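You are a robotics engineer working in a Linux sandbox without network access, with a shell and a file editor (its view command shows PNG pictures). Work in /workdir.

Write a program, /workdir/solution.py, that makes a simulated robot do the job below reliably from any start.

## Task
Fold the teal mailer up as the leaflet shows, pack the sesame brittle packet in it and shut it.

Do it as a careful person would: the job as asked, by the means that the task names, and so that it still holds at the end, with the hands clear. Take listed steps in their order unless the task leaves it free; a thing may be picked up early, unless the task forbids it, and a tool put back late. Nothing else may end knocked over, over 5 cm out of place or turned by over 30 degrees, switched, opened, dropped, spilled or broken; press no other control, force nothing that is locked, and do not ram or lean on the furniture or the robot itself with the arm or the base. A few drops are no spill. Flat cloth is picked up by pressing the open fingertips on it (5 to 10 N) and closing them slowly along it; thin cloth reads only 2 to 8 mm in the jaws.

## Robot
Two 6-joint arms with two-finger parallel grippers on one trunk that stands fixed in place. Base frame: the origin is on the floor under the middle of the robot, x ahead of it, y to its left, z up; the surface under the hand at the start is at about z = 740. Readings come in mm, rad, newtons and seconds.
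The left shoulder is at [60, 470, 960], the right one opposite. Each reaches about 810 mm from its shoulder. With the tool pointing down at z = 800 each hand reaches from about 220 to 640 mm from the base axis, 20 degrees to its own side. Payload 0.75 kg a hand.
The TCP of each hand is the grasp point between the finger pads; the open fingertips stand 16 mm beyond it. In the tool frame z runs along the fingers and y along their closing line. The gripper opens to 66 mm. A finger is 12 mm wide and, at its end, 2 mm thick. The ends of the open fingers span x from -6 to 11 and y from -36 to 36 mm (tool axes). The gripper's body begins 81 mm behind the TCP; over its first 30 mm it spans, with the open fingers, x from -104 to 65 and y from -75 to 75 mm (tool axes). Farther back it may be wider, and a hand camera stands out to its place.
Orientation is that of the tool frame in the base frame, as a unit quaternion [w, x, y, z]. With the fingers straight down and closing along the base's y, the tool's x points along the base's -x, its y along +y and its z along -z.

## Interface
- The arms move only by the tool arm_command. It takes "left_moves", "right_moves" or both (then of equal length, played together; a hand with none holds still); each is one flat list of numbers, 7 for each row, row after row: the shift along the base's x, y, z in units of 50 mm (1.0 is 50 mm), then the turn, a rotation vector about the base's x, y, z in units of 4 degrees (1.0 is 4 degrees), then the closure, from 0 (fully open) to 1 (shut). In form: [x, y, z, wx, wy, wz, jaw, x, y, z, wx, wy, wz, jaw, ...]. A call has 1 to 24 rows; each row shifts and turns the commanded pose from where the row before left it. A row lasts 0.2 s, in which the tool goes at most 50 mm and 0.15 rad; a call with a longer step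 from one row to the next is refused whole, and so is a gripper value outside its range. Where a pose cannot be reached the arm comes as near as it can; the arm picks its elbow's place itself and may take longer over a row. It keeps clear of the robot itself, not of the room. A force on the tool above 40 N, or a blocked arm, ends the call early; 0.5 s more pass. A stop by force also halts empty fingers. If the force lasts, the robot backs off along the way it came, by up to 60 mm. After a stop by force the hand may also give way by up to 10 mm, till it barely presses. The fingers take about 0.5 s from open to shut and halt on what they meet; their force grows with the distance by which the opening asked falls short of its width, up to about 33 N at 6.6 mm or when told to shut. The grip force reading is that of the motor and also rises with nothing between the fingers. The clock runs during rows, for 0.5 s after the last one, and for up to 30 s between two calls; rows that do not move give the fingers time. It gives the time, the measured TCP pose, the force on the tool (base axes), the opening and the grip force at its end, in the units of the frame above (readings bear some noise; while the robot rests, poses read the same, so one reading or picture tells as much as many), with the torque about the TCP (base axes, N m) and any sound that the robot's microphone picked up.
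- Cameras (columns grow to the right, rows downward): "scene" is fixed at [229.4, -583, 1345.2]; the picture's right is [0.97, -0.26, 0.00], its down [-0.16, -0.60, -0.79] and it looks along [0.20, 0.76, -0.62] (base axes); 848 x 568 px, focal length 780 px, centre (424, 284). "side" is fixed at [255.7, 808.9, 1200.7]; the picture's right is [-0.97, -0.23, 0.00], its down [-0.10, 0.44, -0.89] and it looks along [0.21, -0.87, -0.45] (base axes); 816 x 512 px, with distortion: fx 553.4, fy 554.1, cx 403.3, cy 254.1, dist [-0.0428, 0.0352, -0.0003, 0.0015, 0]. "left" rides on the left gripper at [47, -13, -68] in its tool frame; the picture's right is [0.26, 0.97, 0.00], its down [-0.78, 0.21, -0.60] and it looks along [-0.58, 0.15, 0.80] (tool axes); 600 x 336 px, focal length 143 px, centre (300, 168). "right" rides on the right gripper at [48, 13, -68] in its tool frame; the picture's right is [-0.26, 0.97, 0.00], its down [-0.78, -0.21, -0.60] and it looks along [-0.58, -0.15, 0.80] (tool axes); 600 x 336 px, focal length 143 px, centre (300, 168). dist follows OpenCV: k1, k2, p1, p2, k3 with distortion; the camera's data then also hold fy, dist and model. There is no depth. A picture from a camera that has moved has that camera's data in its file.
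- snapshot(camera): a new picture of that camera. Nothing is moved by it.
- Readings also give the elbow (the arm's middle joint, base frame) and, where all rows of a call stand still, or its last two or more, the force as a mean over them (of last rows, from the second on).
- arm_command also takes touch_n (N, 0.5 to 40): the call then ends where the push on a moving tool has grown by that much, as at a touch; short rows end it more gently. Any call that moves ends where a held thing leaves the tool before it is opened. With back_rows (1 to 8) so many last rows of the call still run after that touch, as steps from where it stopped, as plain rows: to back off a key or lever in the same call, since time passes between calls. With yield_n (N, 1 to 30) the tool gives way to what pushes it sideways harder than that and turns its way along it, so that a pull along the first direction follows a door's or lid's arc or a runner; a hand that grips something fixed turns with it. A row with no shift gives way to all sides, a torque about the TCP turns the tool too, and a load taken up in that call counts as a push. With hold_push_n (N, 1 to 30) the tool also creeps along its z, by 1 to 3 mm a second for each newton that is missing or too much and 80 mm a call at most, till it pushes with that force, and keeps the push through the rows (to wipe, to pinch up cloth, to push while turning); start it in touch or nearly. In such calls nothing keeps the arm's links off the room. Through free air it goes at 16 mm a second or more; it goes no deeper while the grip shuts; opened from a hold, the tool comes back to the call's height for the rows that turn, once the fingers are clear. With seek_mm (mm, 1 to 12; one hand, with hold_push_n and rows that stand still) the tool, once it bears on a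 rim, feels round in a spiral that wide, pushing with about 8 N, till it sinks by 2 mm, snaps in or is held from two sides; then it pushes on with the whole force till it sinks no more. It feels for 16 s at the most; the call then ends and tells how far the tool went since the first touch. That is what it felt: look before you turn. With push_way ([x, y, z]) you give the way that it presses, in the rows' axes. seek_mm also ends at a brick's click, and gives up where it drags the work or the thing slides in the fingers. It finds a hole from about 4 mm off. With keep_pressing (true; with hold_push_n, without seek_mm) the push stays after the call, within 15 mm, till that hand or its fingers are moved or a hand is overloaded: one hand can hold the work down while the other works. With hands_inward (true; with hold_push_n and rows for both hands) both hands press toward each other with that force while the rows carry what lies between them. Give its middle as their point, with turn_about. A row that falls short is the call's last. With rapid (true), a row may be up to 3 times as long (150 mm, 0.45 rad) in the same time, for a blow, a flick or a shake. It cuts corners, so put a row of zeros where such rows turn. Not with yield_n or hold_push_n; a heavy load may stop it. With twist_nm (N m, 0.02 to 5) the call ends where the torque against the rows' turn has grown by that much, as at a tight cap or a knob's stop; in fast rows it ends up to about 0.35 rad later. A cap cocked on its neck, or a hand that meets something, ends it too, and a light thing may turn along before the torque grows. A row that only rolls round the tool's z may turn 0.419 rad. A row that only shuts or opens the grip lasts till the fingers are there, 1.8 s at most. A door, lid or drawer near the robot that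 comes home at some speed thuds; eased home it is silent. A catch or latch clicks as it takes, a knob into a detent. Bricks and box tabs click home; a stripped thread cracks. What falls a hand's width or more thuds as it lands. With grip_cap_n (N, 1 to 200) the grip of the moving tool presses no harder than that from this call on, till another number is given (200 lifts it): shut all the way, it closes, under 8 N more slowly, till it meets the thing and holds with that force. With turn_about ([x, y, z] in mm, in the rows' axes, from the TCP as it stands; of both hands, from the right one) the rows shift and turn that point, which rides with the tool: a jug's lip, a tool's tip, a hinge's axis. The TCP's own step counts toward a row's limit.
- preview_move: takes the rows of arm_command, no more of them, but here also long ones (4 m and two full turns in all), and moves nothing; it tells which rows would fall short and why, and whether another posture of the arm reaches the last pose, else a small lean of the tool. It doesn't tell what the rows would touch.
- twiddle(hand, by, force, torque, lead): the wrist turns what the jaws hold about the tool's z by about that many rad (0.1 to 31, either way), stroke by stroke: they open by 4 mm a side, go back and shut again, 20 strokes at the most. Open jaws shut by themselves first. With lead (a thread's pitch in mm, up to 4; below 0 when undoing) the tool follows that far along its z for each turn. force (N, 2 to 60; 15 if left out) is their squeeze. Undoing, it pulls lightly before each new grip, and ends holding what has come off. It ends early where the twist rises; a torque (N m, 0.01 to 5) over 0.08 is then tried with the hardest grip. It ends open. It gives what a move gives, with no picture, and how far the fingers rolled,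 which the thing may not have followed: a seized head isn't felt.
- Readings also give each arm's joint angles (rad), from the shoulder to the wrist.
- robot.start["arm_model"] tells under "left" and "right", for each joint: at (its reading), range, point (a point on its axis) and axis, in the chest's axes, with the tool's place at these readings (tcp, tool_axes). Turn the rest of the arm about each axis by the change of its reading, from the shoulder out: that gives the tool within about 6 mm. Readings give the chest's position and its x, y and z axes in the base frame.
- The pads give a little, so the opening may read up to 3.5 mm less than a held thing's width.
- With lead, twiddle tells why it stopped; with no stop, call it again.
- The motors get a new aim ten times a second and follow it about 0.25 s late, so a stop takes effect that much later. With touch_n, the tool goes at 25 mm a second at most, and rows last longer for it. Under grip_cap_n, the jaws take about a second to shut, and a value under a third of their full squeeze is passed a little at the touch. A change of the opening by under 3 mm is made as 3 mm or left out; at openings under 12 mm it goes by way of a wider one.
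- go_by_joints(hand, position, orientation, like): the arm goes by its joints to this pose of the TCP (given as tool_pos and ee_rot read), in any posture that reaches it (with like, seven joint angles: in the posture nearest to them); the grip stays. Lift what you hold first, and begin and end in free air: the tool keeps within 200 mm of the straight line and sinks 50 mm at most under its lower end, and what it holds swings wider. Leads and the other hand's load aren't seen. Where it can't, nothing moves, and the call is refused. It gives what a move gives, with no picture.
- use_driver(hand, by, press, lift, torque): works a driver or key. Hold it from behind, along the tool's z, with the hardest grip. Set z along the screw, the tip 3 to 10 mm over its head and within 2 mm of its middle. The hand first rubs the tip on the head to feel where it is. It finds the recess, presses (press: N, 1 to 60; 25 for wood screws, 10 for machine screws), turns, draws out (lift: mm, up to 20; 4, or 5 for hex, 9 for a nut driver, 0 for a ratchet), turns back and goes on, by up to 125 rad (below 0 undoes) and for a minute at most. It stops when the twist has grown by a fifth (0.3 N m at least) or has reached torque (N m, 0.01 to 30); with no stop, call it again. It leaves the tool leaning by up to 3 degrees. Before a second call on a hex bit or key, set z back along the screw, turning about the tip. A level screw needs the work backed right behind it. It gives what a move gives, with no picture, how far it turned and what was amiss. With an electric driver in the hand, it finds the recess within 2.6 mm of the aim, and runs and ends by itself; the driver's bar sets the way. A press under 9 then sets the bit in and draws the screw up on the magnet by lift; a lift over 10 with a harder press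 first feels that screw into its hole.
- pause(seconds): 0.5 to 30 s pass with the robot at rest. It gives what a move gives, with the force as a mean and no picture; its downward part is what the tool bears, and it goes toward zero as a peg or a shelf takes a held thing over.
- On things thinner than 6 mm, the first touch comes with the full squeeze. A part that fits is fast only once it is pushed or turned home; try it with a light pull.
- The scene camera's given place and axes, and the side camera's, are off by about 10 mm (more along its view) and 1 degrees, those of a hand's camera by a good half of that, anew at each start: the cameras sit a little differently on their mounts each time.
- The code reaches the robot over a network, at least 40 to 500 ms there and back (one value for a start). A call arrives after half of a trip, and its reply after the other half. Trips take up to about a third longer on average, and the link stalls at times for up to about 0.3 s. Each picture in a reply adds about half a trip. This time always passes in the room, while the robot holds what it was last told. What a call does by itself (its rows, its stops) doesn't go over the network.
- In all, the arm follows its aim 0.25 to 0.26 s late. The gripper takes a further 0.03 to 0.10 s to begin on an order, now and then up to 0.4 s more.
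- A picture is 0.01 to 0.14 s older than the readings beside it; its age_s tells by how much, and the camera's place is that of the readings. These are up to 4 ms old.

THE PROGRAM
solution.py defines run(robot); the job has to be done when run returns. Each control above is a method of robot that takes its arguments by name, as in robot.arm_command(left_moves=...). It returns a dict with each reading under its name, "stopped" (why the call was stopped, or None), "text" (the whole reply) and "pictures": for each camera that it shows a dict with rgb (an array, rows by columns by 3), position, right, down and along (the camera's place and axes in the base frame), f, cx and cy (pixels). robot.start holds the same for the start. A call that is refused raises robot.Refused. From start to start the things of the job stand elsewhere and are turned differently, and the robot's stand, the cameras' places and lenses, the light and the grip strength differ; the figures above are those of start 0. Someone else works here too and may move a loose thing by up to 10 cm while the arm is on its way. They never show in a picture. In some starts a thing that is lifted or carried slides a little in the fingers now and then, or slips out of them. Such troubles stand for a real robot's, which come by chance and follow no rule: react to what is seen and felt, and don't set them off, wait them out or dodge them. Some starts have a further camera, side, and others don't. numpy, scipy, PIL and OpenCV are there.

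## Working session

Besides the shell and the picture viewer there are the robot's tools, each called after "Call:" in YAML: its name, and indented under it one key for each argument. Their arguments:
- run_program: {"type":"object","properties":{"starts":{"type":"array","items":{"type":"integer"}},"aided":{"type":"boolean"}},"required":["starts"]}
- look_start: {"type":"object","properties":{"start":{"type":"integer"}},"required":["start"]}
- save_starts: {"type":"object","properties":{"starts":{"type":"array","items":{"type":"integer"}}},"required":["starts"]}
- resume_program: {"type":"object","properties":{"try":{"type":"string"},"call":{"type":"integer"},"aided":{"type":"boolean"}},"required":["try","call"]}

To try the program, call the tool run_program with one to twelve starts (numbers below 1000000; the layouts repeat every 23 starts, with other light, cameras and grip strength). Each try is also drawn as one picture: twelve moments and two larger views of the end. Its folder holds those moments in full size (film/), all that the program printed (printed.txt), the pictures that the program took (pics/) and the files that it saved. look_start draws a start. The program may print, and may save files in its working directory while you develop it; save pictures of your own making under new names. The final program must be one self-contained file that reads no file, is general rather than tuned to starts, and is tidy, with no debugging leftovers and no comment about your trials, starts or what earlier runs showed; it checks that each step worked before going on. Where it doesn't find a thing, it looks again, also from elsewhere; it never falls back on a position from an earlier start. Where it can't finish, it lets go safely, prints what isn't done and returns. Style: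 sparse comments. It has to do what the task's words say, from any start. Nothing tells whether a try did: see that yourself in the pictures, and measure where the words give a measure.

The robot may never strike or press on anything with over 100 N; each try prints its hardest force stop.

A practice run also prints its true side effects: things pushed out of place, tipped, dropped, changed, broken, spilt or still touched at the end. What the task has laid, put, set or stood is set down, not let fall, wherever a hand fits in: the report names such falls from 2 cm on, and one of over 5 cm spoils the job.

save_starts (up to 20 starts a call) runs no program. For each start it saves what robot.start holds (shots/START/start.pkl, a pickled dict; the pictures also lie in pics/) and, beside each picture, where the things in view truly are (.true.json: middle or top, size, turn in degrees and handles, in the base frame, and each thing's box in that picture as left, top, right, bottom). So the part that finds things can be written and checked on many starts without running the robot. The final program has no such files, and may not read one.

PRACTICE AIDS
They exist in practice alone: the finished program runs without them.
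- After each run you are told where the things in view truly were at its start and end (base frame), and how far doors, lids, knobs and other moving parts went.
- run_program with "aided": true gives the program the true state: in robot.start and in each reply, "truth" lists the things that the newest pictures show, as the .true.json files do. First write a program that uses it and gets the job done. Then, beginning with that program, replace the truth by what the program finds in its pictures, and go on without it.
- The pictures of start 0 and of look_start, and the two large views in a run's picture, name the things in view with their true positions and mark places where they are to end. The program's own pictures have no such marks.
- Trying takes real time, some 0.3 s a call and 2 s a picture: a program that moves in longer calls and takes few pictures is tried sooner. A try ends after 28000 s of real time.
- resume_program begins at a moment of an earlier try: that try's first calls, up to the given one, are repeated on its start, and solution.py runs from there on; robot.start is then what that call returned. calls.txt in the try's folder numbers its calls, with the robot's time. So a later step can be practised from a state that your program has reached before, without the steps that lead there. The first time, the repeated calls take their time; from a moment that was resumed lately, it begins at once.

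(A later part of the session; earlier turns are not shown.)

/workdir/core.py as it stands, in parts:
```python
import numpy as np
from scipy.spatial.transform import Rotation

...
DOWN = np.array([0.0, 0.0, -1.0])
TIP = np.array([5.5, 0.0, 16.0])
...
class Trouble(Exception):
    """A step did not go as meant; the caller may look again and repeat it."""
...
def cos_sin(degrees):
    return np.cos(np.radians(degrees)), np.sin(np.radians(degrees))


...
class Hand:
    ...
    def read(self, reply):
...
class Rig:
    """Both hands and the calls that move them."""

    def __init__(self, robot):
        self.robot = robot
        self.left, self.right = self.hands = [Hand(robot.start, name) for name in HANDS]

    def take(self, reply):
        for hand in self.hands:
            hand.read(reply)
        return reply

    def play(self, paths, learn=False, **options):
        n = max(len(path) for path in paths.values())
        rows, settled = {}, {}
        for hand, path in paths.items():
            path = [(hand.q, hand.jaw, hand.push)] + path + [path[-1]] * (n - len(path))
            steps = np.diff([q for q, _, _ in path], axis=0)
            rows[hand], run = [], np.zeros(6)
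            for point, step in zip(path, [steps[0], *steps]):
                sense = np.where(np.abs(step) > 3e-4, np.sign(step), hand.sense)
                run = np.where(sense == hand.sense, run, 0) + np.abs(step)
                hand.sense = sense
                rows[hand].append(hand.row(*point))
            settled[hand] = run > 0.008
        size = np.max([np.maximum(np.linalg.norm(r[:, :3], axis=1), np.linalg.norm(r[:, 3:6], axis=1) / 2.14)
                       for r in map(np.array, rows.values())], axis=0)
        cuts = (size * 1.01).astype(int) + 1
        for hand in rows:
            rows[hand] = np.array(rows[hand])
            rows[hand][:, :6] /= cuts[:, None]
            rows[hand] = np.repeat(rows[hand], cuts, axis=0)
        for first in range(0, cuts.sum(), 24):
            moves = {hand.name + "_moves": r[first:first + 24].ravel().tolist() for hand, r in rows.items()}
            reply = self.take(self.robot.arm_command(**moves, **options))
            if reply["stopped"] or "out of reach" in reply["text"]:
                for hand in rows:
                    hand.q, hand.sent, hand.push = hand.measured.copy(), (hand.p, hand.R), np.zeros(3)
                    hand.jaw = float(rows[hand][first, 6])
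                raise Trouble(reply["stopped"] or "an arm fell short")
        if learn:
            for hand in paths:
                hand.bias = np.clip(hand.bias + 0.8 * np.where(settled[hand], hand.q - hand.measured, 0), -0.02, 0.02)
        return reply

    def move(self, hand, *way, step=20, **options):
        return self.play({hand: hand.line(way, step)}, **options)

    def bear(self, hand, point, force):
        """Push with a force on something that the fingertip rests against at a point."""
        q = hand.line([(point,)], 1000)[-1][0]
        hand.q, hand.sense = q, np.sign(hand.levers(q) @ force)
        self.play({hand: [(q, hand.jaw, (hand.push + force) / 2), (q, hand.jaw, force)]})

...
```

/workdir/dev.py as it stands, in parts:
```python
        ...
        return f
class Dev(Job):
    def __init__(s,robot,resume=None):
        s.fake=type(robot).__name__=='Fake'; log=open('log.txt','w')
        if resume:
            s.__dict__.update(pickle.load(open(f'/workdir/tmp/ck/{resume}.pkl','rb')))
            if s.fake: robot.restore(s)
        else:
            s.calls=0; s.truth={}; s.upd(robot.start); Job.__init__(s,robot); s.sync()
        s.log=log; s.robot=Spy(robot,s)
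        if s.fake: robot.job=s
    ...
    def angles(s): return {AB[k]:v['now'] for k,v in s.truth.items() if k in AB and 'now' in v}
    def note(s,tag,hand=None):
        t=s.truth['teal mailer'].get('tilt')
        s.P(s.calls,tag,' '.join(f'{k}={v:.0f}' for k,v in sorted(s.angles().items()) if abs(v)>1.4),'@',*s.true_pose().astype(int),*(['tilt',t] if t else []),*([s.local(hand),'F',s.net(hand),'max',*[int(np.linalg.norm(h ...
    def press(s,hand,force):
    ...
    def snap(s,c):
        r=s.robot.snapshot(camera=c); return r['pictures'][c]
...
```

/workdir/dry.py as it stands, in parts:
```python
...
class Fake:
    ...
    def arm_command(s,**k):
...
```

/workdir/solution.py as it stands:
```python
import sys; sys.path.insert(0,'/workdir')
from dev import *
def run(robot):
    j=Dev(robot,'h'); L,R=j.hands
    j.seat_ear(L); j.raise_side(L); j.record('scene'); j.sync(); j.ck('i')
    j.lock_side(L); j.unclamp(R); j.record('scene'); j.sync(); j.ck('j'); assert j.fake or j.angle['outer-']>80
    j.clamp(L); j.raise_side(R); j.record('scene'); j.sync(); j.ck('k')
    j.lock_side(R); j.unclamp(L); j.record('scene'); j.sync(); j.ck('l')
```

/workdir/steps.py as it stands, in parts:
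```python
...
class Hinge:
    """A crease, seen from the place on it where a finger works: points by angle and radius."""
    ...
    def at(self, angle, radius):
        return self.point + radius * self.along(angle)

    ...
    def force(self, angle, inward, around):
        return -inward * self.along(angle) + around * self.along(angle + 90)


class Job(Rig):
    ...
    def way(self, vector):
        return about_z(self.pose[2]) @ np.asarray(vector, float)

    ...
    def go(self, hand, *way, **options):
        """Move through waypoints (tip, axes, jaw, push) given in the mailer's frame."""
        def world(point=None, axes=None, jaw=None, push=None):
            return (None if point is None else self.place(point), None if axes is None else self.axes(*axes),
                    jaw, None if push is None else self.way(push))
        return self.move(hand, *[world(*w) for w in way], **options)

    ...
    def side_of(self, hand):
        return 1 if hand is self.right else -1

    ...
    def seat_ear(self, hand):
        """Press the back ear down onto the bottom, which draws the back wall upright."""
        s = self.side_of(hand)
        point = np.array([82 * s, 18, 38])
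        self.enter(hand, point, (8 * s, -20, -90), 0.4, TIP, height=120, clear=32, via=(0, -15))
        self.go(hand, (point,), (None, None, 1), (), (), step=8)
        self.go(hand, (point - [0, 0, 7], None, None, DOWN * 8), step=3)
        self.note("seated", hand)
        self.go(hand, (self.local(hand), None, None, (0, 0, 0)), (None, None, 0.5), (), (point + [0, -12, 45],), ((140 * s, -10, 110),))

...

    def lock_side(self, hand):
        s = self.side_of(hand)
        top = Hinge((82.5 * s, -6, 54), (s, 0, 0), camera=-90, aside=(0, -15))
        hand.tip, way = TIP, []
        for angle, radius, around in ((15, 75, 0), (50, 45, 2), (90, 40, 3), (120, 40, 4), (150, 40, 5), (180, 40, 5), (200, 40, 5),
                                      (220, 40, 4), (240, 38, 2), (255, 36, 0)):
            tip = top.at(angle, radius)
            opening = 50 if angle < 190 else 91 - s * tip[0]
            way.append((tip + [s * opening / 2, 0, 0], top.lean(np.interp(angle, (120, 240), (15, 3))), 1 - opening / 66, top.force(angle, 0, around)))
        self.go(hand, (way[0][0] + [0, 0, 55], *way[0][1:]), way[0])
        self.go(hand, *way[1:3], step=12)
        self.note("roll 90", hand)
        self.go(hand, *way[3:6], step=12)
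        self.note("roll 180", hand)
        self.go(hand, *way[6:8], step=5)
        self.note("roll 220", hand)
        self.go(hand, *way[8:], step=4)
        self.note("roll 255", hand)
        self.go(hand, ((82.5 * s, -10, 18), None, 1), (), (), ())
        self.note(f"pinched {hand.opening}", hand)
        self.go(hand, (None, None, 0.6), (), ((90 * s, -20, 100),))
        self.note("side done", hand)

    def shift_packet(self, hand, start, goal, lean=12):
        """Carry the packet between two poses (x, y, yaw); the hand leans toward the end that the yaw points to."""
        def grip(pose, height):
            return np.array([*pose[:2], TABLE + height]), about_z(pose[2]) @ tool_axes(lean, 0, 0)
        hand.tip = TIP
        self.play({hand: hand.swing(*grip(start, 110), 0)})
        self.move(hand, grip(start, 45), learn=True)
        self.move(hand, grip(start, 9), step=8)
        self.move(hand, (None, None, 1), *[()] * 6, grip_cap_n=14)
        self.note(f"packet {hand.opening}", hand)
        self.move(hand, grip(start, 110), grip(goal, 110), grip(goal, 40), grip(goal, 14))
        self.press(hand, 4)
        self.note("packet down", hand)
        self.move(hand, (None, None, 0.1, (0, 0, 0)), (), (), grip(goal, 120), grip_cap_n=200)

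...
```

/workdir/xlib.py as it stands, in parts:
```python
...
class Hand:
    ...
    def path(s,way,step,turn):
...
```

```bash
cd /workdir && ./lg 190
```

```text
185 seated B=82 F=88 be+=88 be-=89 fe+=96 fe-=91 lid=-28 @ 374 40 -89 [-78.3  14.2  35.1] F [ 2 -7 20] max 21 13
191 landed B=82 F=89 be+=88 be-=84 fe+=96 fe-=91 lid=-29 @ 374 40 -89 [-212.    -7.9    0.1] F [0 2 6] max 6 16
192 edge B=82 F=89 be+=88 be-=84 fe+=96 fe-=91 lid=-29 @ 374 40 -89 [-196.1   -7.     0.4] F [-7 -6 10] max 13 15
194 side 68 B=82 F=89 be+=88 be-=84 fe+=96 fe-=91 i-=17 lid=-29 t-=54 @ 375 39 -90 [-157.4   -2.8   54.1] F [-10  -7  10] max 15 14
195 side released B=82 F=89 be+=88 be-=84 fe+=96 fe-=91 i-=4 lid=-29 t-=24 @ 375 39 -90 [-206.1   -5.8   30.7] F [ 5  7 -4] max 9 16
197 under B=82 F=89 be+=88 be-=84 fe+=96 fe-=91 i-=4 lid=-29 t-=24 @ 375 39 -90 [-178.6   -6.3    1.7] F [-4 -6  4] max 8 15
198 side 45 B=82 F=90 be+=88 be-=84 fe+=96 fe-=91 i-=10 lid=-29 o-=23 t-=45 @ 375 39 -90 [-142.3   -5.    58.4] F [-7 -6  2] max 9 15
199 side 85 B=82 F=89 be+=88 be-=84 fe+=96 fe-=91 i-=10 lid=-29 o-=64 t-=40 @ 375 39 -90 [-91.9  -6.2  87.4] F [-9 -7  1] max 11 15
200 top 150 B=82 F=89 be+=88 be-=87 fe+=96 fe-=91 i-=15 lid=-29 o-=80 t-=70 @ 375 39 -90 [-47.2  -8.3  70.3] F [-8 -4  4] max 9 15
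201 side free B=82 F=89 be+=88 be-=84 fe+=96 fe-=91 i-=5 lid=-29 o-=40 t-=33 @ 375 39 -90 [-150.4   -8.1   65.6] F [ 7  7 -3] max 10 15
CK i 203 /workdir/runs/045_start19
205 roll 90 B=82 F=89 be+=88 be-=85 fe+=96 fe-=91 i-=6 lid=-29 o-=69 t-=43 @ 375 39 -90 [-104.9   -6.    93.5] F [-7 -6  1] max 9 15
206 roll 180 B=82 F=89 be+=88 be-=88 fe+=96 fe-=91 i-=11 lid=-29 o-=80 t-=82 @ 375 39 -90 [-64.7  -6.3  60.2] F [-10 -10  17] max 21 14
  > 207 ['stops so far: 1, the hardest at 40 N', 'stopped in row 7 (left hand): the force on the tool passed its limit at 40 N (the readings are from after the stop); the commanded pose is n
```

```bash
cd /workdir && python3 - <<'E'
s=open('steps.py').read()
s=s.replace("self.go(hand, (point - [0, 0, 7], None, None, DOWN * 8), step=3)","self.go(hand, (point - [0, 8, 5], None, None, (0, -5, -5)), step=3)")
a=s.index("    def lock_side"); b=s.index("    def shift_packet")
s=s[:a]+'''    def lock_side(self, hand):
        """Roll the inner wall over with one finger while the other holds the outer wall to the ears, and pinch."""
        s = self.side_of(hand)
        top = Hinge((82 * s, -6, 54), (s, 0, 0), camera=-90, aside=(0, -15))
        hand.tip, way = TIP, []
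        for angle, radius, lean, around, outer in ((15, 75, 15, 0, None), (50, 45, 15, 2, None), (90, 38, 15, 3, None), (130, 36, 17, 4, None),
                                                   (163, 35, 20, 5, None), (166, 42, 20, 5, 85), (200, 40, 14, 6, 85),
                                                   (220, 39, 9, 5, 86), (240, 38, 4, 2, 86), (255, 36, 2, 0, 86)):
            inner, (c, sin) = top.at(angle, radius), cos_sin(lean)
            opening = (outer - s * inner[0]) / c if outer else 64
            way.append((inner + opening / 2 * np.array([s * c, 0, -sin]), top.lean(lean), 1 - opening / 66,
                        top.force(angle, 0, around) - top.out * (4 if outer else 0)))
        self.go(hand, (way[0][0] + [0, 0, 55], *way[0][1:]), way[0])
        self.go(hand, *way[1:5], step=12)
        self.note("roll 163", hand)
        self.go(hand, way[5], (), step=5)
        self.note("roll 166", hand)
        self.go(hand, *way[6:8], step=5)
        self.note("roll 220", hand)
        self.go(hand, *way[8:], step=4)
        self.note("roll 255", hand)
        self.go(hand, ((82.5 * s, -6, 18), None, 1, (0, 0, 0)), (), (), ())
        self.note(f"pinched {hand.opening}", hand)
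        self.go(hand, (None, None, 0.6), (), ((90 * s, -20, 100),))
        self.note("side done", hand)

'''+s[b:]
open('steps.py','w').write(s)
E
python3 dry.py 19
```

```text
dry ok 243
run:5 raise_side:252 {hands: 5}
run:5 raise_side:254 {hands: 5}
```

Call:
resume_program:
  try: "043_start19"
  call: 180
  aided: true

```text
start 19: the program crashed; ended at 442 s after 32 calls; force stops 0; side effects: none; picture: runs/046_start19/film.png
truly, at the start (base frame, mm): teal mailer middle [420.0, -13.0, 741.0], turned 4.0 degrees; sesame brittle packet middle [466.0, -183.0, 753.0], turned -156.0 degrees; teal mailer inside top [420.0, -9.0, 743.0], turned 4.0 degrees; pleated sleeve middle [505.0, -400.0, 782.0], turned 90.0 degrees; carbon cartridge middle [395.0, -365.0, 776.0], turned 90.0 degrees; teal mailer left lid wing middle [315.0, 141.0, 741.0], turned to 0.0 degrees (shut 90.0, open 0.0); teal mailer left back ear middle [309.0, 59.0, 741.0], turned to 0.0 degrees (shut 90.0, open 0.0); teal mailer lid middle [409.0, 146.0, 741.0], turned to -0.0 degrees (shut 90.0, open 0.0); teal mailer back wall middle [414.0, 67.0, 741.0], turned to -0.0 degrees (shut 90.0, open 0.0); teal mailer tuck flap middle [404.0, 221.0, 741.0], turned to -0.0 degrees (shut 90.0, open 0.0); teal mailer left outer wall middle [308.0, -21.0, 741.0], turned to -0.0 degrees (shut 90.0, open 0.0); teal mailer left wall top middle [278.0, -23.0, 741.0], turned to 0.0 degrees (shut 90.0, open 0.0); teal mailer left inner wall middle [249.0, -25.0, 741.0], turned to 0.0 degrees (shut 90.0, open 0.0); teal mailer right lid wing middle [502.0, 154.0, 741.0], turned to 0.0 degrees (shut 90.0, open 0.0); teal mailer right back ear middle [520.0, 73.0, 741.0], turned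 to 0.0 degrees (shut 90.0, open 0.0); filter lever middle [286.0, -360.0, 749.0], turned -120.0 degrees
truly, at the end (base frame, mm): teal mailer middle [372.0, 41.0, 741.0], turned -88.0 degrees; sesame brittle packet middle [498.0, -252.0, 753.0], turned -153.0 degrees; teal mailer inside top [376.0, 42.0, 743.0], turned -88.0 degrees; teal mailer left inner wall middle [368.0, 137.0, 805.0], turned to 37.0 degrees (shut 90.0, open 0.0); teal mailer left wall top middle [367.0, 159.0, 786.0], turned to 55.4 degrees (shut 90.0, open 0.0); teal mailer left front ear middle [334.0, 123.0, 770.0], turned to 89.1 degrees (shut 90.0, open 0.0); teal mailer left outer wall middle [368.0, 144.0, 762.0], turned to 51.5 degrees (shut 90.0, open 0.0); teal mailer left back ear middle [401.0, 127.0, 768.0], turned to 84.0 degrees (shut 90.0, open 0.0); teal mailer left lid wing middle [454.0, 138.0, 840.0], turned to 0.2 degrees (shut 90.0, open 0.0); teal mailer right front ear middle [340.0, -40.0, 770.0], turned to 96.0 degrees (shut 90.0, open 0.0); teal mailer front wall middle [314.0, 39.0, 767.0], turned to 81.9 degrees (shut 90.0, open 0.0); teal mailer lid middle [457.0, 45.0, 839.0], turned to -28.7 degrees (shut 90.0, open 0.0); teal mailer back wall middle [427.0, 43.0, 768.0], turned to 86.4 degrees (shut 90.0, open 0.0); teal mailer right back ear middle [407.0, -40.0, 768.0], turned to 88.4 degrees (shut 90.0, open 0.0); teal mailer right outer wall middle [376.0, -71.0, 742.0], turned to 0.6 degrees (shut 90.0, open 0.0); teal mailer right lid wing middle [461.0, -49.0, 840.0], turned to 0.2 degrees (shut 90.0, open 0.0)
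truly, parts that move: teal mailer left lid wing turns from 90 (shut) to 0 (open) degrees: 0 at the start, 0 to 0.2 on the way, 0.2 at the end; teal mailer left back ear turns from 90 (shut) to 0 (open) degrees: 0 at the start, 0 to 90 on the way, 84 at the end; teal mailer lid turns from 90 (shut) to 0 (open) degrees: -0 at the start, -28.7 to -0 on the way, -28.7 at the end; teal mailer back wall turns from 90 (shut) to 0 (open) degrees: -0 at the start, -0 to 88.5 on the way, 86.4 at the end; teal mailer tuck flap turns from 90 (shut) to 0 (open) degrees: -0 at the start, -0 to -0 on the way, -0 at the end; teal mailer left outer wall turns from 90 (shut) to 0 (open) degrees: -0 at the start, -0 to 90.5 on the way, 51.5 at the end; teal mailer left wall top turns from 90 (shut) to 0 (open) degrees: 0 at the start, 0 to 99.1 on the way, 55.4 at the end; teal mailer left inner wall turns from 90 (shut) to 0 (open) degrees: 0 at the start, 0 to 70.7 on the way, 37 at the end
Traceback (most recent call last):
  File "solution.py", line 6, in run
    j.lock_side(L); j.unclamp(R); j.record('scene'); j.sync(); j.ck('j'); assert j.fake or j.angle['outer-']>80
                                                                                 ^^^^^^^^^^^^^^^^^^^^^^^^^^^^^^
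AssertionError
```

```bash
cd /workdir && ./lg 190
```

```text
185 seated B=88 F=89 be+=88 be-=87 fe+=96 fe-=91 lid=-28 @ 373 41 -88 [-80.2   7.7  31.2] F [5 7 8] max 11 17
191 landed B=88 F=89 be+=88 be-=84 fe+=96 fe-=91 lid=-29 @ 373 41 -88 [-213.4   -8.     0.2] F [0 1 6] max 6 15
192 edge B=88 F=89 be+=88 be-=84 fe+=96 fe-=91 lid=-29 @ 373 41 -88 [-196.3   -7.4    1.6] F [-4 -3  4] max 7 15
194 side 68 B=88 F=90 be+=88 be-=84 fe+=96 fe-=91 i-=2 lid=-29 t-=12 @ 373 40 -89 [-155.9   -7.4   50.7] F [-6 -7  1] max 9 16
195 side released B=88 F=90 be+=88 be-=84 fe+=96 fe-=91 i-=2 lid=-29 t-=12 @ 373 40 -89 [-206.5   -6.8   31.1] F [ 5  8 -5] max 10 15
197 under B=88 F=89 be+=88 be-=84 fe+=96 fe-=91 i-=5 lid=-29 t-=16 @ 373 40 -89 [-181.1   -6.4    1.8] F [-5 -5  4] max 8 15
198 side 45 B=88 F=89 be+=88 be-=84 fe+=96 fe-=91 i-=12 lid=-29 o-=29 t-=32 @ 373 40 -89 [-143.6   -5.1   59.3] F [-8 -7  1] max 10 15
199 side 85 B=88 F=90 be+=88 be-=87 fe+=96 fe-=91 i-=8 lid=-29 o-=73 t-=24 @ 373 40 -89 [-91.9  -6.5  87.8] F [-8 -8  0] max 11 16
200 top 150 B=87 F=89 be+=88 be-=90 fe+=96 fe-=91 i-=15 lid=-29 o-=90 t-=55 @ 373 40 -89 [-45.6  -8.8  71.9] F [-7 -5  5] max 9 16
201 side free B=87 F=89 be+=88 be-=84 fe+=96 fe-=91 i-=5 lid=-29 o-=46 t-=25 @ 373 40 -89 [-150.3   -7.9   66.3] F [ 6  6 -4] max 9 16
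CK i 203 /workdir/runs/046_start19
205 roll 163 B=87 F=89 be+=88 be-=89 fe+=96 fe-=91 i-=14 lid=-29 o-=89 t-=74 @ 373 40 -89 [-78.6  -7.   50.5] F [2 2 6] max 7 15
206 roll 166 B=87 F=89 be+=88 be-=90 fe+=96 fe-=91 i-=11 lid=-29 o-=90 t-=76 @ 373 40 -89 [-61.7  -7.9  53.4] F [-7 -4  5] max 9 16
207 roll 220 B=87 F=89 be+=88 be-=90 fe+=96 fe-=91 i-=41 lid=-29 o-=90 t-=99 @ 373 40 -89 [-66.8  -6.5  25.2] F [-6 -5  5] max 9 18
208 roll 255 B=87 F=89 be+=88 be-=90 fe+=96 fe-=90 i-=59 lid=-29 o-=90 t-=99 @ 373 40 -89 [-71.6  -5.8  22.9] F [-9 -7  3] max 11 14
209 pinched 18.6 B=87 F=89 be+=88 be-=89 fe+=96 fe-=89 i-=71 lid=-29 o-=89 t-=92 @ 373 40 -89 [-73.5  -5.9  23.5] F [12  5 -5] max 13 14
210 side done B=86 F=89 be+=88 be-=84 fe+=96 fe-=89 i-=37 lid=-29 o-=52 t-=55 @ 372 41 -88 [-88.9 -19.7 101. ] F [ 0  0 -5] max 5 15
CK j 212 /workdir/runs/046_start19
```

```bash
cd /workdir && cat tools.py; ls runs/046_start19 runs/046_start19/pics | head -60; python3 - <<'E'
import json,glob
for t in json.load(open('/workdir/shots/19/pics/000_scene.true.json'))['things']:
    if 'wall' in t['name'] and 'left' in t['name'] or t['name']=='teal mailer': print(t)
E
```

```text
import cv2, numpy as np, json, glob, os, sys
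def montage(files, out, scale=1.0, cols=2, crop=None):
    ims=[]
    for f in files:
        im=cv2.imread(f) if isinstance(f,str) else f
        if crop: im=im[crop[1]:crop[3],crop[0]:crop[2]]
        im=cv2.resize(im,None,fx=scale,fy=scale,interpolation=cv2.INTER_CUBIC if scale>1 else cv2.INTER_AREA)
        if isinstance(f,str): cv2.putText(im,os.path.basename(f)[:-4],(3,14),0,0.5,(0,255,255),1)
        ims.append(im)
    h=max(i.shape[0] for i in ims); w=max(i.shape[1] for i in ims)
    rows=(len(ims)+cols-1)//cols
    M=np.zeros((rows*h,cols*w,3),np.uint8)
    for k,i in enumerate(ims): M[k//cols*h:k//cols*h+i.shape[0],k%cols*w:k%cols*w+i.shape[1]]=i
    cv2.imwrite(out,M)
if __name__=='__main__':
    import argparse
    p=argparse.ArgumentParser(); p.add_argument('files',nargs='+'); p.add_argument('-s',type=float,default=1); p.add_argument('-c',type=int,default=2); p.add_argument('-x',default=None); p.add_argument('-o',default='/workdir/tmp/m.png')
    a=p.parse_args(); montage(a.files,a.o,a.s,a.c,[int(v) for v in a.x.split(',')] if a.x else None)
runs/046_start19:
calls.txt
film
film.png
log.txt
pics
printed.txt
rec183.pkl
rec189.pkl
rec203.pkl
rec212.pkl
solution.py
strain.txt

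runs/046_start19/pics:
224_scene.json
224_scene.png
227_left.json
227_left.png
233_left.json
233_left.png
249_scene.json
249_scene.png
258_scene.json
258_scene.png
{'name': 'teal mailer', 'centre': [420.0, -13.0, 741.0], 'size': [171.0, 108.0, 3.0], 'yaw': 4.0, 'tilt': 0, 'foot_top_z': [740.0, 743.0], 'box': [375, 299, 511, 380]}
{'name': 'teal mailer left outer wall', 'centre': [308.0, -21.0, 741.0], 'moves': 'turns', 'axis': [-0.07, 1.0, 0.0], 'pivot': [334.0, -19.0, 741.0], 'now': -0.0, 'shut_open': [90.0, 0.0], 'box': [500, 320, 549, 389]}
{'name': 'teal mailer left wall top', 'centre': [278.0, -23.0, 741.0], 'moves': 'turns', 'axis': [-0.07, 1.0, 0.0], 'pivot': [282.0, -23.0, 741.0], 'now': 0.0, 'shut_open': [90.0, 0.0], 'box': [540, 328, 553, 387]}
{'name': 'teal mailer left inner wall', 'centre': [249.0, -25.0, 741.0], 'handles': [[231.0, -26.0, 741.0]], 'moves': 'turns', 'axis': [-0.07, 1.0, 0.0], 'pivot': [275.0, -23.0, 741.0], 'now': 0.0, 'shut_open': [90.0, 0.0], 'box': [545, 329, 591, 393]}
```

```bash
cd /workdir && python3 tools.py runs/046_start19/pics/227_left.png runs/046_start19/pics/233_left.png -s 1.7 -c 1
```

```text
(no output)
```

View /workdir/tmp/m.png

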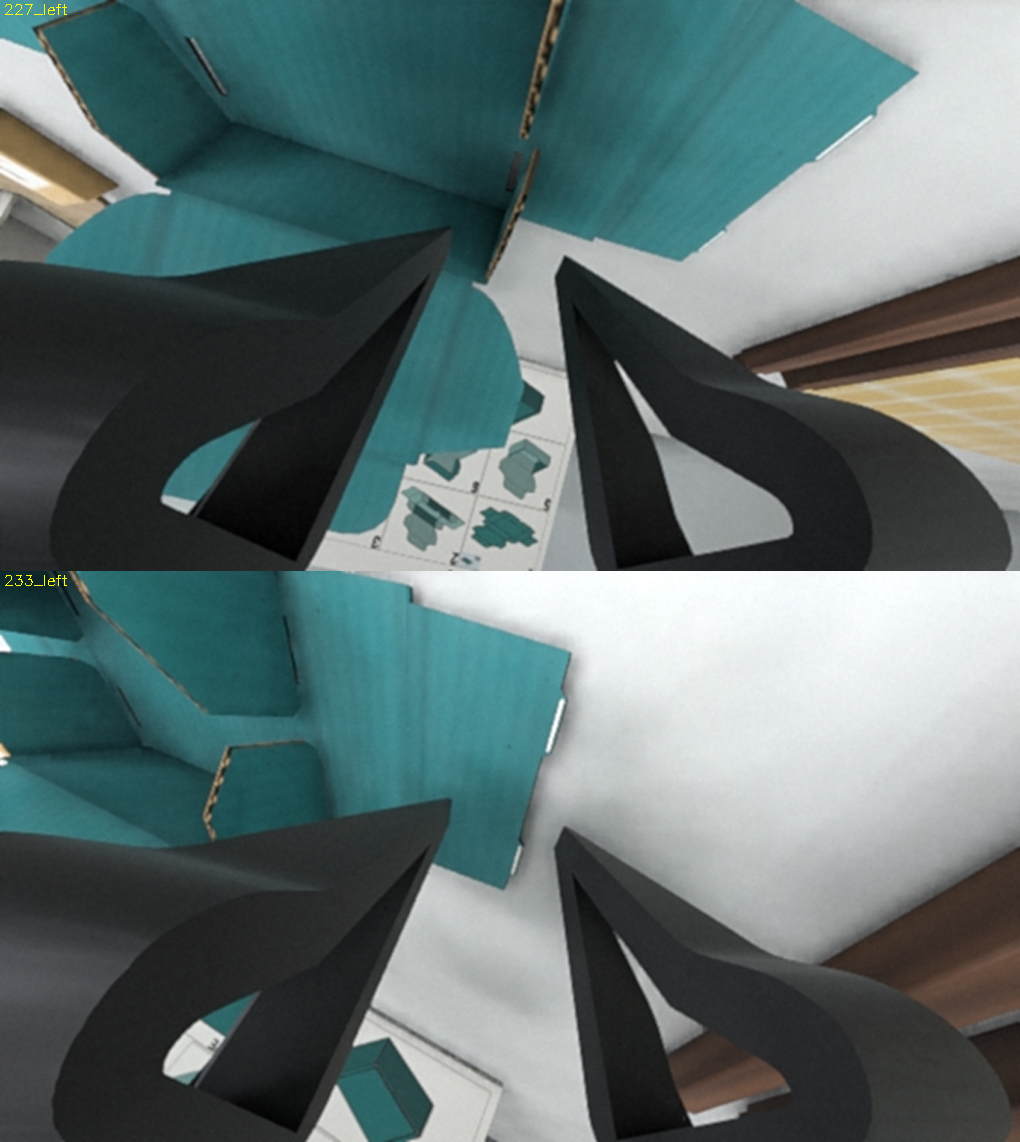

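```bash
cd /workdir && python3 - <<'E'
s=open('steps.py').read()
a=s.index('        self.go(hand, ((82.5 * s, -6, 18), None, 1, (0, 0, 0))'); b=s.index("    def shift_packet")
s=s[:a]+'\n'+s[b:]
open('steps.py','w').write(s)
s=open('dev.py').read()
s=s.replace("def note(s,tag,hand=None):","def note(s,tag,hand=None,only=None):").replace("if abs(v)>1.4)","if abs(v)>1.4 and (not s.only or k in s.only))").replace("class Dev(Job):","class Dev(Job):\n    only=None")
open('dev.py','w').write(s)
E
cat > solution.py <<'E'
import sys; sys.path.insert(0,'/workdir')
from dev import *
def run(robot):
    j=Dev(robot,'i'); L,R=j.hands; j.only=['i-','t-','o-','B']
    j.lock_side(L); j.snap('left')
    def n(t): j.note(f'{t} {L.opening}',L)
    for o,z in ((18,24),(14,27),(10,30),(6,32)):
        j.go(L,((-(86-max(o,8)/2),-6,z),None,1-o/66,(2,0,0)),()); n(f'o{o}')
    j.snap('left')
    j.go(L,(None,None,1),()); n('shut')
    for f in (10,20):
        j.bear(L,L.at(),DOWN*f); n(f'down{f}')
    j.snap('left')
    for o in (4,7,10,13):
        j.go(L,(None,None,1-o/66),()); n(f'open{o}')
    j.snap('left')
E
python3 dry.py 19
```

```text
dry ok 223
```

Call:
resume_program:
  try: "046_start19"
  call: 203
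  aided: true

```text
start 19: the program crashed; ended at 441 s after 9 calls; force stops 0; side effects: gift mailer front is still touched; gift mailer left side is still touched; gift mailer left inner is still touched; picture: runs/047_start19/film.png
truly, at the start (base frame, mm): teal mailer middle [420.0, -13.0, 741.0], turned 4.0 degrees; sesame brittle packet middle [466.0, -183.0, 753.0], turned -156.0 degrees; teal mailer inside top [420.0, -9.0, 743.0], turned 4.0 degrees; pleated sleeve middle [505.0, -400.0, 782.0], turned 90.0 degrees; carbon cartridge middle [395.0, -365.0, 776.0], turned 90.0 degrees; teal mailer left lid wing middle [315.0, 141.0, 741.0], turned to 0.0 degrees (shut 90.0, open 0.0); teal mailer left back ear middle [309.0, 59.0, 741.0], turned to 0.0 degrees (shut 90.0, open 0.0); teal mailer lid middle [409.0, 146.0, 741.0], turned to -0.0 degrees (shut 90.0, open 0.0); teal mailer back wall middle [414.0, 67.0, 741.0], turned to -0.0 degrees (shut 90.0, open 0.0); teal mailer tuck flap middle [404.0, 221.0, 741.0], turned to -0.0 degrees (shut 90.0, open 0.0); teal mailer left outer wall middle [308.0, -21.0, 741.0], turned to -0.0 degrees (shut 90.0, open 0.0); teal mailer left wall top middle [278.0, -23.0, 741.0], turned to 0.0 degrees (shut 90.0, open 0.0); teal mailer left inner wall middle [249.0, -25.0, 741.0], turned to 0.0 degrees (shut 90.0, open 0.0); teal mailer right lid wing middle [502.0, 154.0, 741.0], turned to 0.0 degrees (shut 90.0, open 0.0); teal mailer right back ear middle [520.0, 73.0, 741.0], turned to 0.0 degrees (shut 90.0, open 0.0); filter lever middle [286.0, -360.0, 749.0], turned -120.0 degrees
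truly, at the end (base frame, mm): teal mailer middle [372.0, 41.0, 742.0], turned -88.0 degrees; sesame brittle packet middle [498.0, -252.0, 753.0], turned -153.0 degrees; teal mailer inside top [376.0, 41.0, 743.0], turned -88.0 degrees; teal mailer left wall top middle [369.0, 124.0, 796.0], turned to 70.4 degrees (shut 90.0, open 0.0); teal mailer left inner wall middle [369.0, 119.0, 771.0], turned to 106.5 degrees (shut 90.0, open 0.0); teal mailer left outer wall middle [369.0, 127.0, 768.0], turned to 89.7 degrees (shut 90.0, open 0.0); teal mailer left front ear middle [338.0, 123.0, 767.0], turned to 89.5 degrees (shut 90.0, open 0.0); teal mailer left back ear middle [401.0, 125.0, 768.0], turned to 89.5 degrees (shut 90.0, open 0.0); teal mailer right front ear middle [344.0, -40.0, 767.0], turned to 96.0 degrees (shut 90.0, open 0.0); teal mailer front wall middle [318.0, 39.0, 768.0], turned to 90.0 degrees (shut 90.0, open 0.0); teal mailer right back ear middle [406.0, -41.0, 768.0], turned to 88.4 degrees (shut 90.0, open 0.0); teal mailer right outer wall middle [375.0, -71.0, 742.0], turned to 0.9 degrees (shut 90.0, open 0.0); teal mailer back wall middle [427.0, 43.0, 768.0], turned to 86.7 degrees (shut 90.0, open 0.0); teal mailer left lid wing middle [454.0, 137.0, 840.0], turned to 0.2 degrees (shut 90.0, open 0.0); teal mailer right wall top middle [376.0, -101.0, 742.0], turned to 0.9 degrees (shut 90.0, open 0.0); teal mailer lid middle [456.0, 44.0, 839.0], turned to -28.6 degrees (shut 90.0, open 0.0)
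truly, parts that move: teal mailer left lid wing turns from 90 (shut) to 0 (open) degrees: 0 at the start, 0 to 0.2 on the way, 0.2 at the end; teal mailer left back ear turns from 90 (shut) to 0 (open) degrees: 0 at the start, 0 to 90 on the way, 89.5 at the end; teal mailer lid turns from 90 (shut) to 0 (open) degrees: -0 at the start, -28.6 to -0 on the way, -28.6 at the end; teal mailer back wall turns from 90 (shut) to 0 (open) degrees: -0 at the start, -0 to 88.5 on the way, 86.7 at the end; teal mailer tuck flap turns from 90 (shut) to 0 (open) degrees: -0 at the start, -0 to -0 on the way, -0 at the end; teal mailer left outer wall turns from 90 (shut) to 0 (open) degrees: -0 at the start, -0 to 90.5 on the way, 89.7 at the end; teal mailer left wall top turns from 90 (shut) to 0 (open) degrees: 0 at the start, 0 to 99.1 on the way, 70.4 at the end; teal mailer left inner wall turns from 90 (shut) to 0 (open) degrees: 0 at the start, 0 to 106.5 on the way, 106.5 at the end
Traceback (most recent call last):
  File "solution.py", line 8, in run
    j.go(L,((-(86-max(o,8)/2),-6,z),None,1-o/66,(2,0,0)),()); n(f'o{o}')
    ~~~~^^^^^^^^^^^^^^^^^^^^^^^^^^^^^^^^^^^^^^^^^^^^^^^^^^^^
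  File "/workdir/steps.py", line 50, in go
    return self.move(hand, *[world(*w) for w in way], **options)
           ~~~~~~~~~^^^^^^^^^^^^^^^^^^^^^^^^^^^^^^^^^^^^^^^^^^^^
  File "/workdir/core.py", line 227, in move
    return self.play({hand: hand.line(way, step)}, **options)
           ~~~~~~~~~^^^^^^^^^^^^^^^^^^^^^^^^^^^^^^^^^^^^^^^^^
  File "/workdir/core.py", line 220, in play
    raise Trouble(reply["stopped"] or "an arm fell short")
core.Trouble: stopped in row 3 (left hand): the held thing left the tool; the commanded pose is now the measured one
```

```bash
cd /workdir && ./lg 190; R=$(ls -d runs/* | tail -1); python3 tools.py $(ls $R/pics/*left.png | tail -4) -s 2 -c 2 -x 120,0,420,200
```

```text
205 roll 163 B=87 i-=14 o-=89 t-=74 @ 373 40 -89 [-79.4  -7.2  50.5] F [3 2 6] max 6 16
206 roll 166 B=87 i-=11 o-=90 t-=76 @ 373 40 -89 [-61.7  -7.4  53.2] F [-9 -6  4] max 11 16
207 roll 220 B=87 i-=40 o-=90 t-=99 @ 373 40 -89 [-66.6  -6.5  25.2] F [-6 -5  5] max 9 16
208 roll 255 B=87 i-=59 o-=90 t-=99 @ 373 40 -89 [-71.5  -5.8  23.3] F [-9 -5  5] max 11 15
210 o18 20.2 B=87 i-=64 o-=89 t-=96 @ 373 40 -89 tilt 1 [-73.   -6.5  24.6] F [ 1  1 -9] max 9 16
211 o14 15.7 B=87 i-=89 o-=89 t-=80 @ 373 40 -88 tilt 2 [-75.4  -7.8  26.4] F [ 9  4 -9] max 12 16
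  > 212 ['stopped in row 3 (left hand): the held thing left the tool; the commanded pose is now the measured one']
```

View /workdir/tmp/m.png

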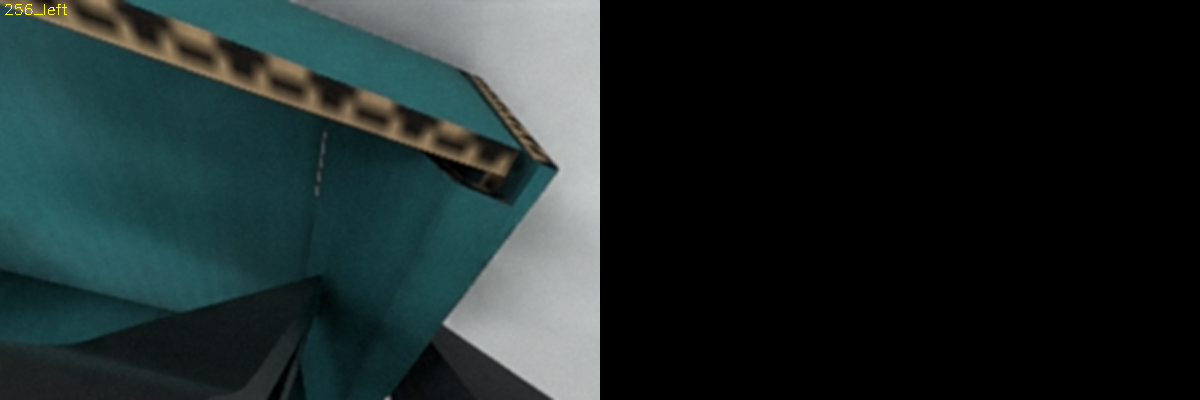

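```bash
cd /workdir && python3 - <<'E'
s=open('core.py').read()
a=s.index("    def play(self"); b=s.index("    def move(self")
s=s[:a]+'''    def play(self, paths, learn=False, **options):
        """Send the hands along joint paths together; with learn, their lag at the end corrects later moves."""
        n = max(len(path) for path in paths.values())
        paths = {hand: path + [path[-1]] * (n - len(path)) for hand, path in paths.items()}
        rows, settled = {}, {}
        for hand, path in paths.items():
            path = [(hand.q, hand.jaw, hand.push)] + path
            steps = np.diff([q for q, _, _ in path], axis=0)
            rows[hand], run = [], np.zeros(6)
            for point, step in zip(path, [steps[0], *steps]):
                sense = np.where(np.abs(step) > 3e-4, np.sign(step), hand.sense)
                run = np.where(sense == hand.sense, run, 0) + np.abs(step)
                hand.sense = sense
                rows[hand].append(hand.row(*point))
            settled[hand] = run > 0.008
        size = np.max([np.maximum(np.linalg.norm(r[:, :3], axis=1), np.linalg.norm(r[:, 3:6], axis=1) / 2.14)
                       for r in map(np.array, rows.values())], axis=0)
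        cuts = (size * 1.01).astype(int) + 1
        for hand in rows:
            rows[hand] = np.array(rows[hand])
            rows[hand][:, :6] /= cuts[:, None]
            rows[hand] = np.repeat(rows[hand], cuts, axis=0)
        for first in range(0, cuts.sum(), 24):
            moves = {hand.name + "_moves": r[first:first + 24].ravel().tolist() for hand, r in rows.items()}
            reply = self.take(self.robot.arm_command(**moves, **options))
            why = reply["stopped"] or ("an arm fell short" if "out of reach" in reply["text"] else None)
            if why:
                row = re.search(r"row (\\d+)", why)
                done = min(max(np.searchsorted(np.cumsum(cuts), first + int(row[1]) if row else first) - 1, 0), n - 1)
                for hand, path in paths.items():
                    hand.q, hand.sent, hand.push = hand.measured.copy(), (hand.p, hand.R), np.zeros(3)
                    hand.jaw = path[done][1]
                if "held thing" not in why or self.carrying:
                    raise Trouble(why)
                return self.play({hand: path[min(done + 1, n - 1):] for hand, path in paths.items()}, learn, **options)
        if learn:
            for hand in paths:
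                hand.bias = np.clip(hand.bias + 0.8 * np.where(settled[hand], hand.q - hand.measured, 0), -0.02, 0.02)
        return reply

'''+s[b:]
s=s.replace("import numpy as np\n","import re\n\nimport numpy as np\n",1)
s=s.replace('''    """Both hands and the calls that move them."""
''','''    """Both hands and the calls that move them."""

    carrying = False
''')
open('core.py','w').write(s)
E
python3 dry.py 19
```

```text
dry ok 223
```

Call:
resume_program:
  try: "046_start19"
  call: 203
  aided: true

```text
start 19: the program ran to its end; ended at 459 s after 21 calls; force stops 0; side effects: gift mailer front is still touched; gift mailer left inner is still touched; picture: runs/048_start19/film.png
truly, at the start (base frame, mm): teal mailer middle [420.0, -13.0, 741.0], turned 4.0 degrees; sesame brittle packet middle [466.0, -183.0, 753.0], turned -156.0 degrees; teal mailer inside top [420.0, -9.0, 743.0], turned 4.0 degrees; pleated sleeve middle [505.0, -400.0, 782.0], turned 90.0 degrees; carbon cartridge middle [395.0, -365.0, 776.0], turned 90.0 degrees; teal mailer left lid wing middle [315.0, 141.0, 741.0], turned to 0.0 degrees (shut 90.0, open 0.0); teal mailer left back ear middle [309.0, 59.0, 741.0], turned to 0.0 degrees (shut 90.0, open 0.0); teal mailer lid middle [409.0, 146.0, 741.0], turned to -0.0 degrees (shut 90.0, open 0.0); teal mailer back wall middle [414.0, 67.0, 741.0], turned to -0.0 degrees (shut 90.0, open 0.0); teal mailer tuck flap middle [404.0, 221.0, 741.0], turned to -0.0 degrees (shut 90.0, open 0.0); teal mailer left outer wall middle [308.0, -21.0, 741.0], turned to -0.0 degrees (shut 90.0, open 0.0); teal mailer left wall top middle [278.0, -23.0, 741.0], turned to 0.0 degrees (shut 90.0,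 open 0.0); teal mailer left inner wall middle [249.0, -25.0, 741.0], turned to 0.0 degrees (shut 90.0, open 0.0); teal mailer right lid wing middle [502.0, 154.0, 741.0], turned to 0.0 degrees (shut 90.0, open 0.0); teal mailer right back ear middle [520.0, 73.0, 741.0], turned to 0.0 degrees (shut 90.0, open 0.0); filter lever middle [286.0, -360.0, 749.0], turned -120.0 degrees
truly, at the end (base frame, mm): teal mailer middle [366.0, 46.0, 743.0], turned -86.0 degrees; sesame brittle packet middle [498.0, -252.0, 753.0], turned -153.0 degrees; teal mailer inside top [370.0, 46.0, 744.0], turned -86.0 degrees; teal mailer left inner wall middle [360.0, 125.0, 770.0], turned to 100.0 degrees (shut 90.0, open 0.0); teal mailer left outer wall middle [360.0, 132.0, 768.0], turned to 89.6 degrees (shut 90.0, open 0.0); teal mailer left wall top middle [360.0, 129.0, 795.0], turned to 80.4 degrees (shut 90.0, open 0.0); teal mailer left front ear middle [330.0, 126.0, 766.0], turned to 89.5 degrees (shut 90.0, open 0.0); teal mailer left back ear middle [391.0, 131.0, 768.0], turned to 89.5 degrees (shut 90.0, open 0.0); teal mailer right front ear middle [342.0, -36.0, 769.0], turned to 95.9 degrees (shut 90.0, open 0.0); teal mailer front wall middle [313.0, 42.0, 769.0], turned to 90.8 degrees (shut 90.0, open 0.0); teal mailer right back ear middle [404.0, -34.0, 770.0], turned to 88.4 degrees (shut 90.0, open 0.0); teal mailer right outer wall middle [374.0, -66.0, 745.0], turned to 1.0 degrees (shut 90.0, open 0.0); teal mailer back wall middle [421.0, 50.0, 769.0], turned to 87.9 degrees (shut 90.0, open 0.0); teal mailer left lid wing middle [442.0, 147.0, 840.0], turned to 0.2 degrees (shut 90.0, open 0.0); teal mailer right wall top middle [377.0, -96.0, 746.0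], turned to 0.9 degrees (shut 90.0, open 0.0); teal mailer lid middle [449.0, 53.0, 841.0], turned to -28.6 degrees (shut 90.0, open 0.0)
truly, parts that move: teal mailer left lid wing turns from 90 (shut) to 0 (open) degrees: 0 at the start, 0 to 0.2 on the way, 0.2 at the end; teal mailer left back ear turns from 90 (shut) to 0 (open) degrees: 0 at the start, 0 to 90 on the way, 89.5 at the end; teal mailer lid turns from 90 (shut) to 0 (open) degrees: -0 at the start, -28.6 to -0 on the way, -28.6 at the end; teal mailer back wall turns from 90 (shut) to 0 (open) degrees: -0 at the start, -0 to 87.9 on the way, 87.9 at the end; teal mailer tuck flap turns from 90 (shut) to 0 (open) degrees: -0 at the start, -0 to -0 on the way, -0 at the end; teal mailer left outer wall turns from 90 (shut) to 0 (open) degrees: -0 at the start, -0 to 90.5 on the way, 89.6 at the end; teal mailer left wall top turns from 90 (shut) to 0 (open) degrees: 0 at the start, 0 to 99.1 on the way, 80.4 at the end; teal mailer left inner wall turns from 90 (shut) to 0 (open) degrees: 0 at the start, 0 to 110.5 on the way, 100 at the end
```

```bash
cd /workdir && ./lg 190; R=$(ls -d runs/* | tail -1); python3 tools.py $(ls $R/pics/*left.png | tail -4) -s 2 -c 2 -x 120,0,420,200
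```

```text
205 roll 163 B=87 i-=14 o-=88 t-=75 @ 373 40 -89 [-78.9  -6.7  49.9] F [3 2 6] max 6 16
206 roll 166 B=87 i-=11 o-=90 t-=76 @ 373 40 -89 [-61.4  -7.5  53.2] F [-7 -4  4] max 9 16
207 roll 220 B=87 i-=40 o-=90 t-=99 @ 373 40 -89 [-66.7  -6.4  25.4] F [-6 -4  5] max 9 15
208 roll 255 B=87 i-=59 o-=90 t-=99 @ 373 40 -89 [-71.4  -5.9  23.1] F [-9 -5  5] max 11 15
210 o18 20.2 B=87 i-=64 o-=89 t-=96 @ 373 40 -89 tilt 1 [-73.1  -6.3  24.3] F [ 1  1 -9] max 9 16
211 o14 15.4 B=87 i-=90 o-=89 t-=78 @ 372 41 -88 tilt 2 [-76.1  -8.6  26.3] F [10  4 -8] max 12 15
  > 212 ['stopped in row 3 (left hand): the held thing left the tool; the commanded pose is now the measured one']
213 o10 10.2 B=87 i-=108 o-=90 t-=70 @ 373 40 -89 tilt 1 [-77.6  -4.   32.2] F [4 3 0] max 4 1
214 o6 9.0 B=87 i-=110 o-=90 t-=70 @ 373 41 -89 tilt 2 [-78.6  -4.2  34.9] F [  9   7 -12] max 16 3
216 shut 9.0 B=87 i-=110 o-=90 t-=70 @ 374 42 -89 tilt 2 [-79.1  -3.9  37. ] F [ 6  4 -8] max 10 1
217 down10 9.0 B=87 i-=109 o-=90 t-=71 @ 371 43 -88 tilt 1 [-80.7  -7.4  34.9] F [-1 -2  4] max 4 2
218 down20 9.0 B=87 i-=106 o-=90 t-=74 @ 368 44 -87 tilt 1 [-82.6 -12.   30.3] F [ 9  4 13] max 16 3
220 open4 8.6 B=87 i-=106 o-=90 t-=74 @ 368 44 -87 tilt 1 [-82.9 -12.1  30.3] F [2 0 9] max 9 3
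221 open7 9.0 B=87 i-=105 o-=90 t-=75 @ 367 44 -87 tilt 1 [-83.  -12.2  30.2] F [ 6  2 10] max 11 3
222 open10 11.2 B=87 i-=102 o-=90 t-=79 @ 366 46 -86 tilt 1 [-84.8 -17.   23.9] F [5 0 5] max 6 4
  > 223 ['heard: click, click']
223 open13 14.7 B=88 i-=100 o-=90 t-=80 @ 367 45 -86 tilt 1 [-86.6 -17.   23.1] F [ 0 -3  4] max 5 3
```

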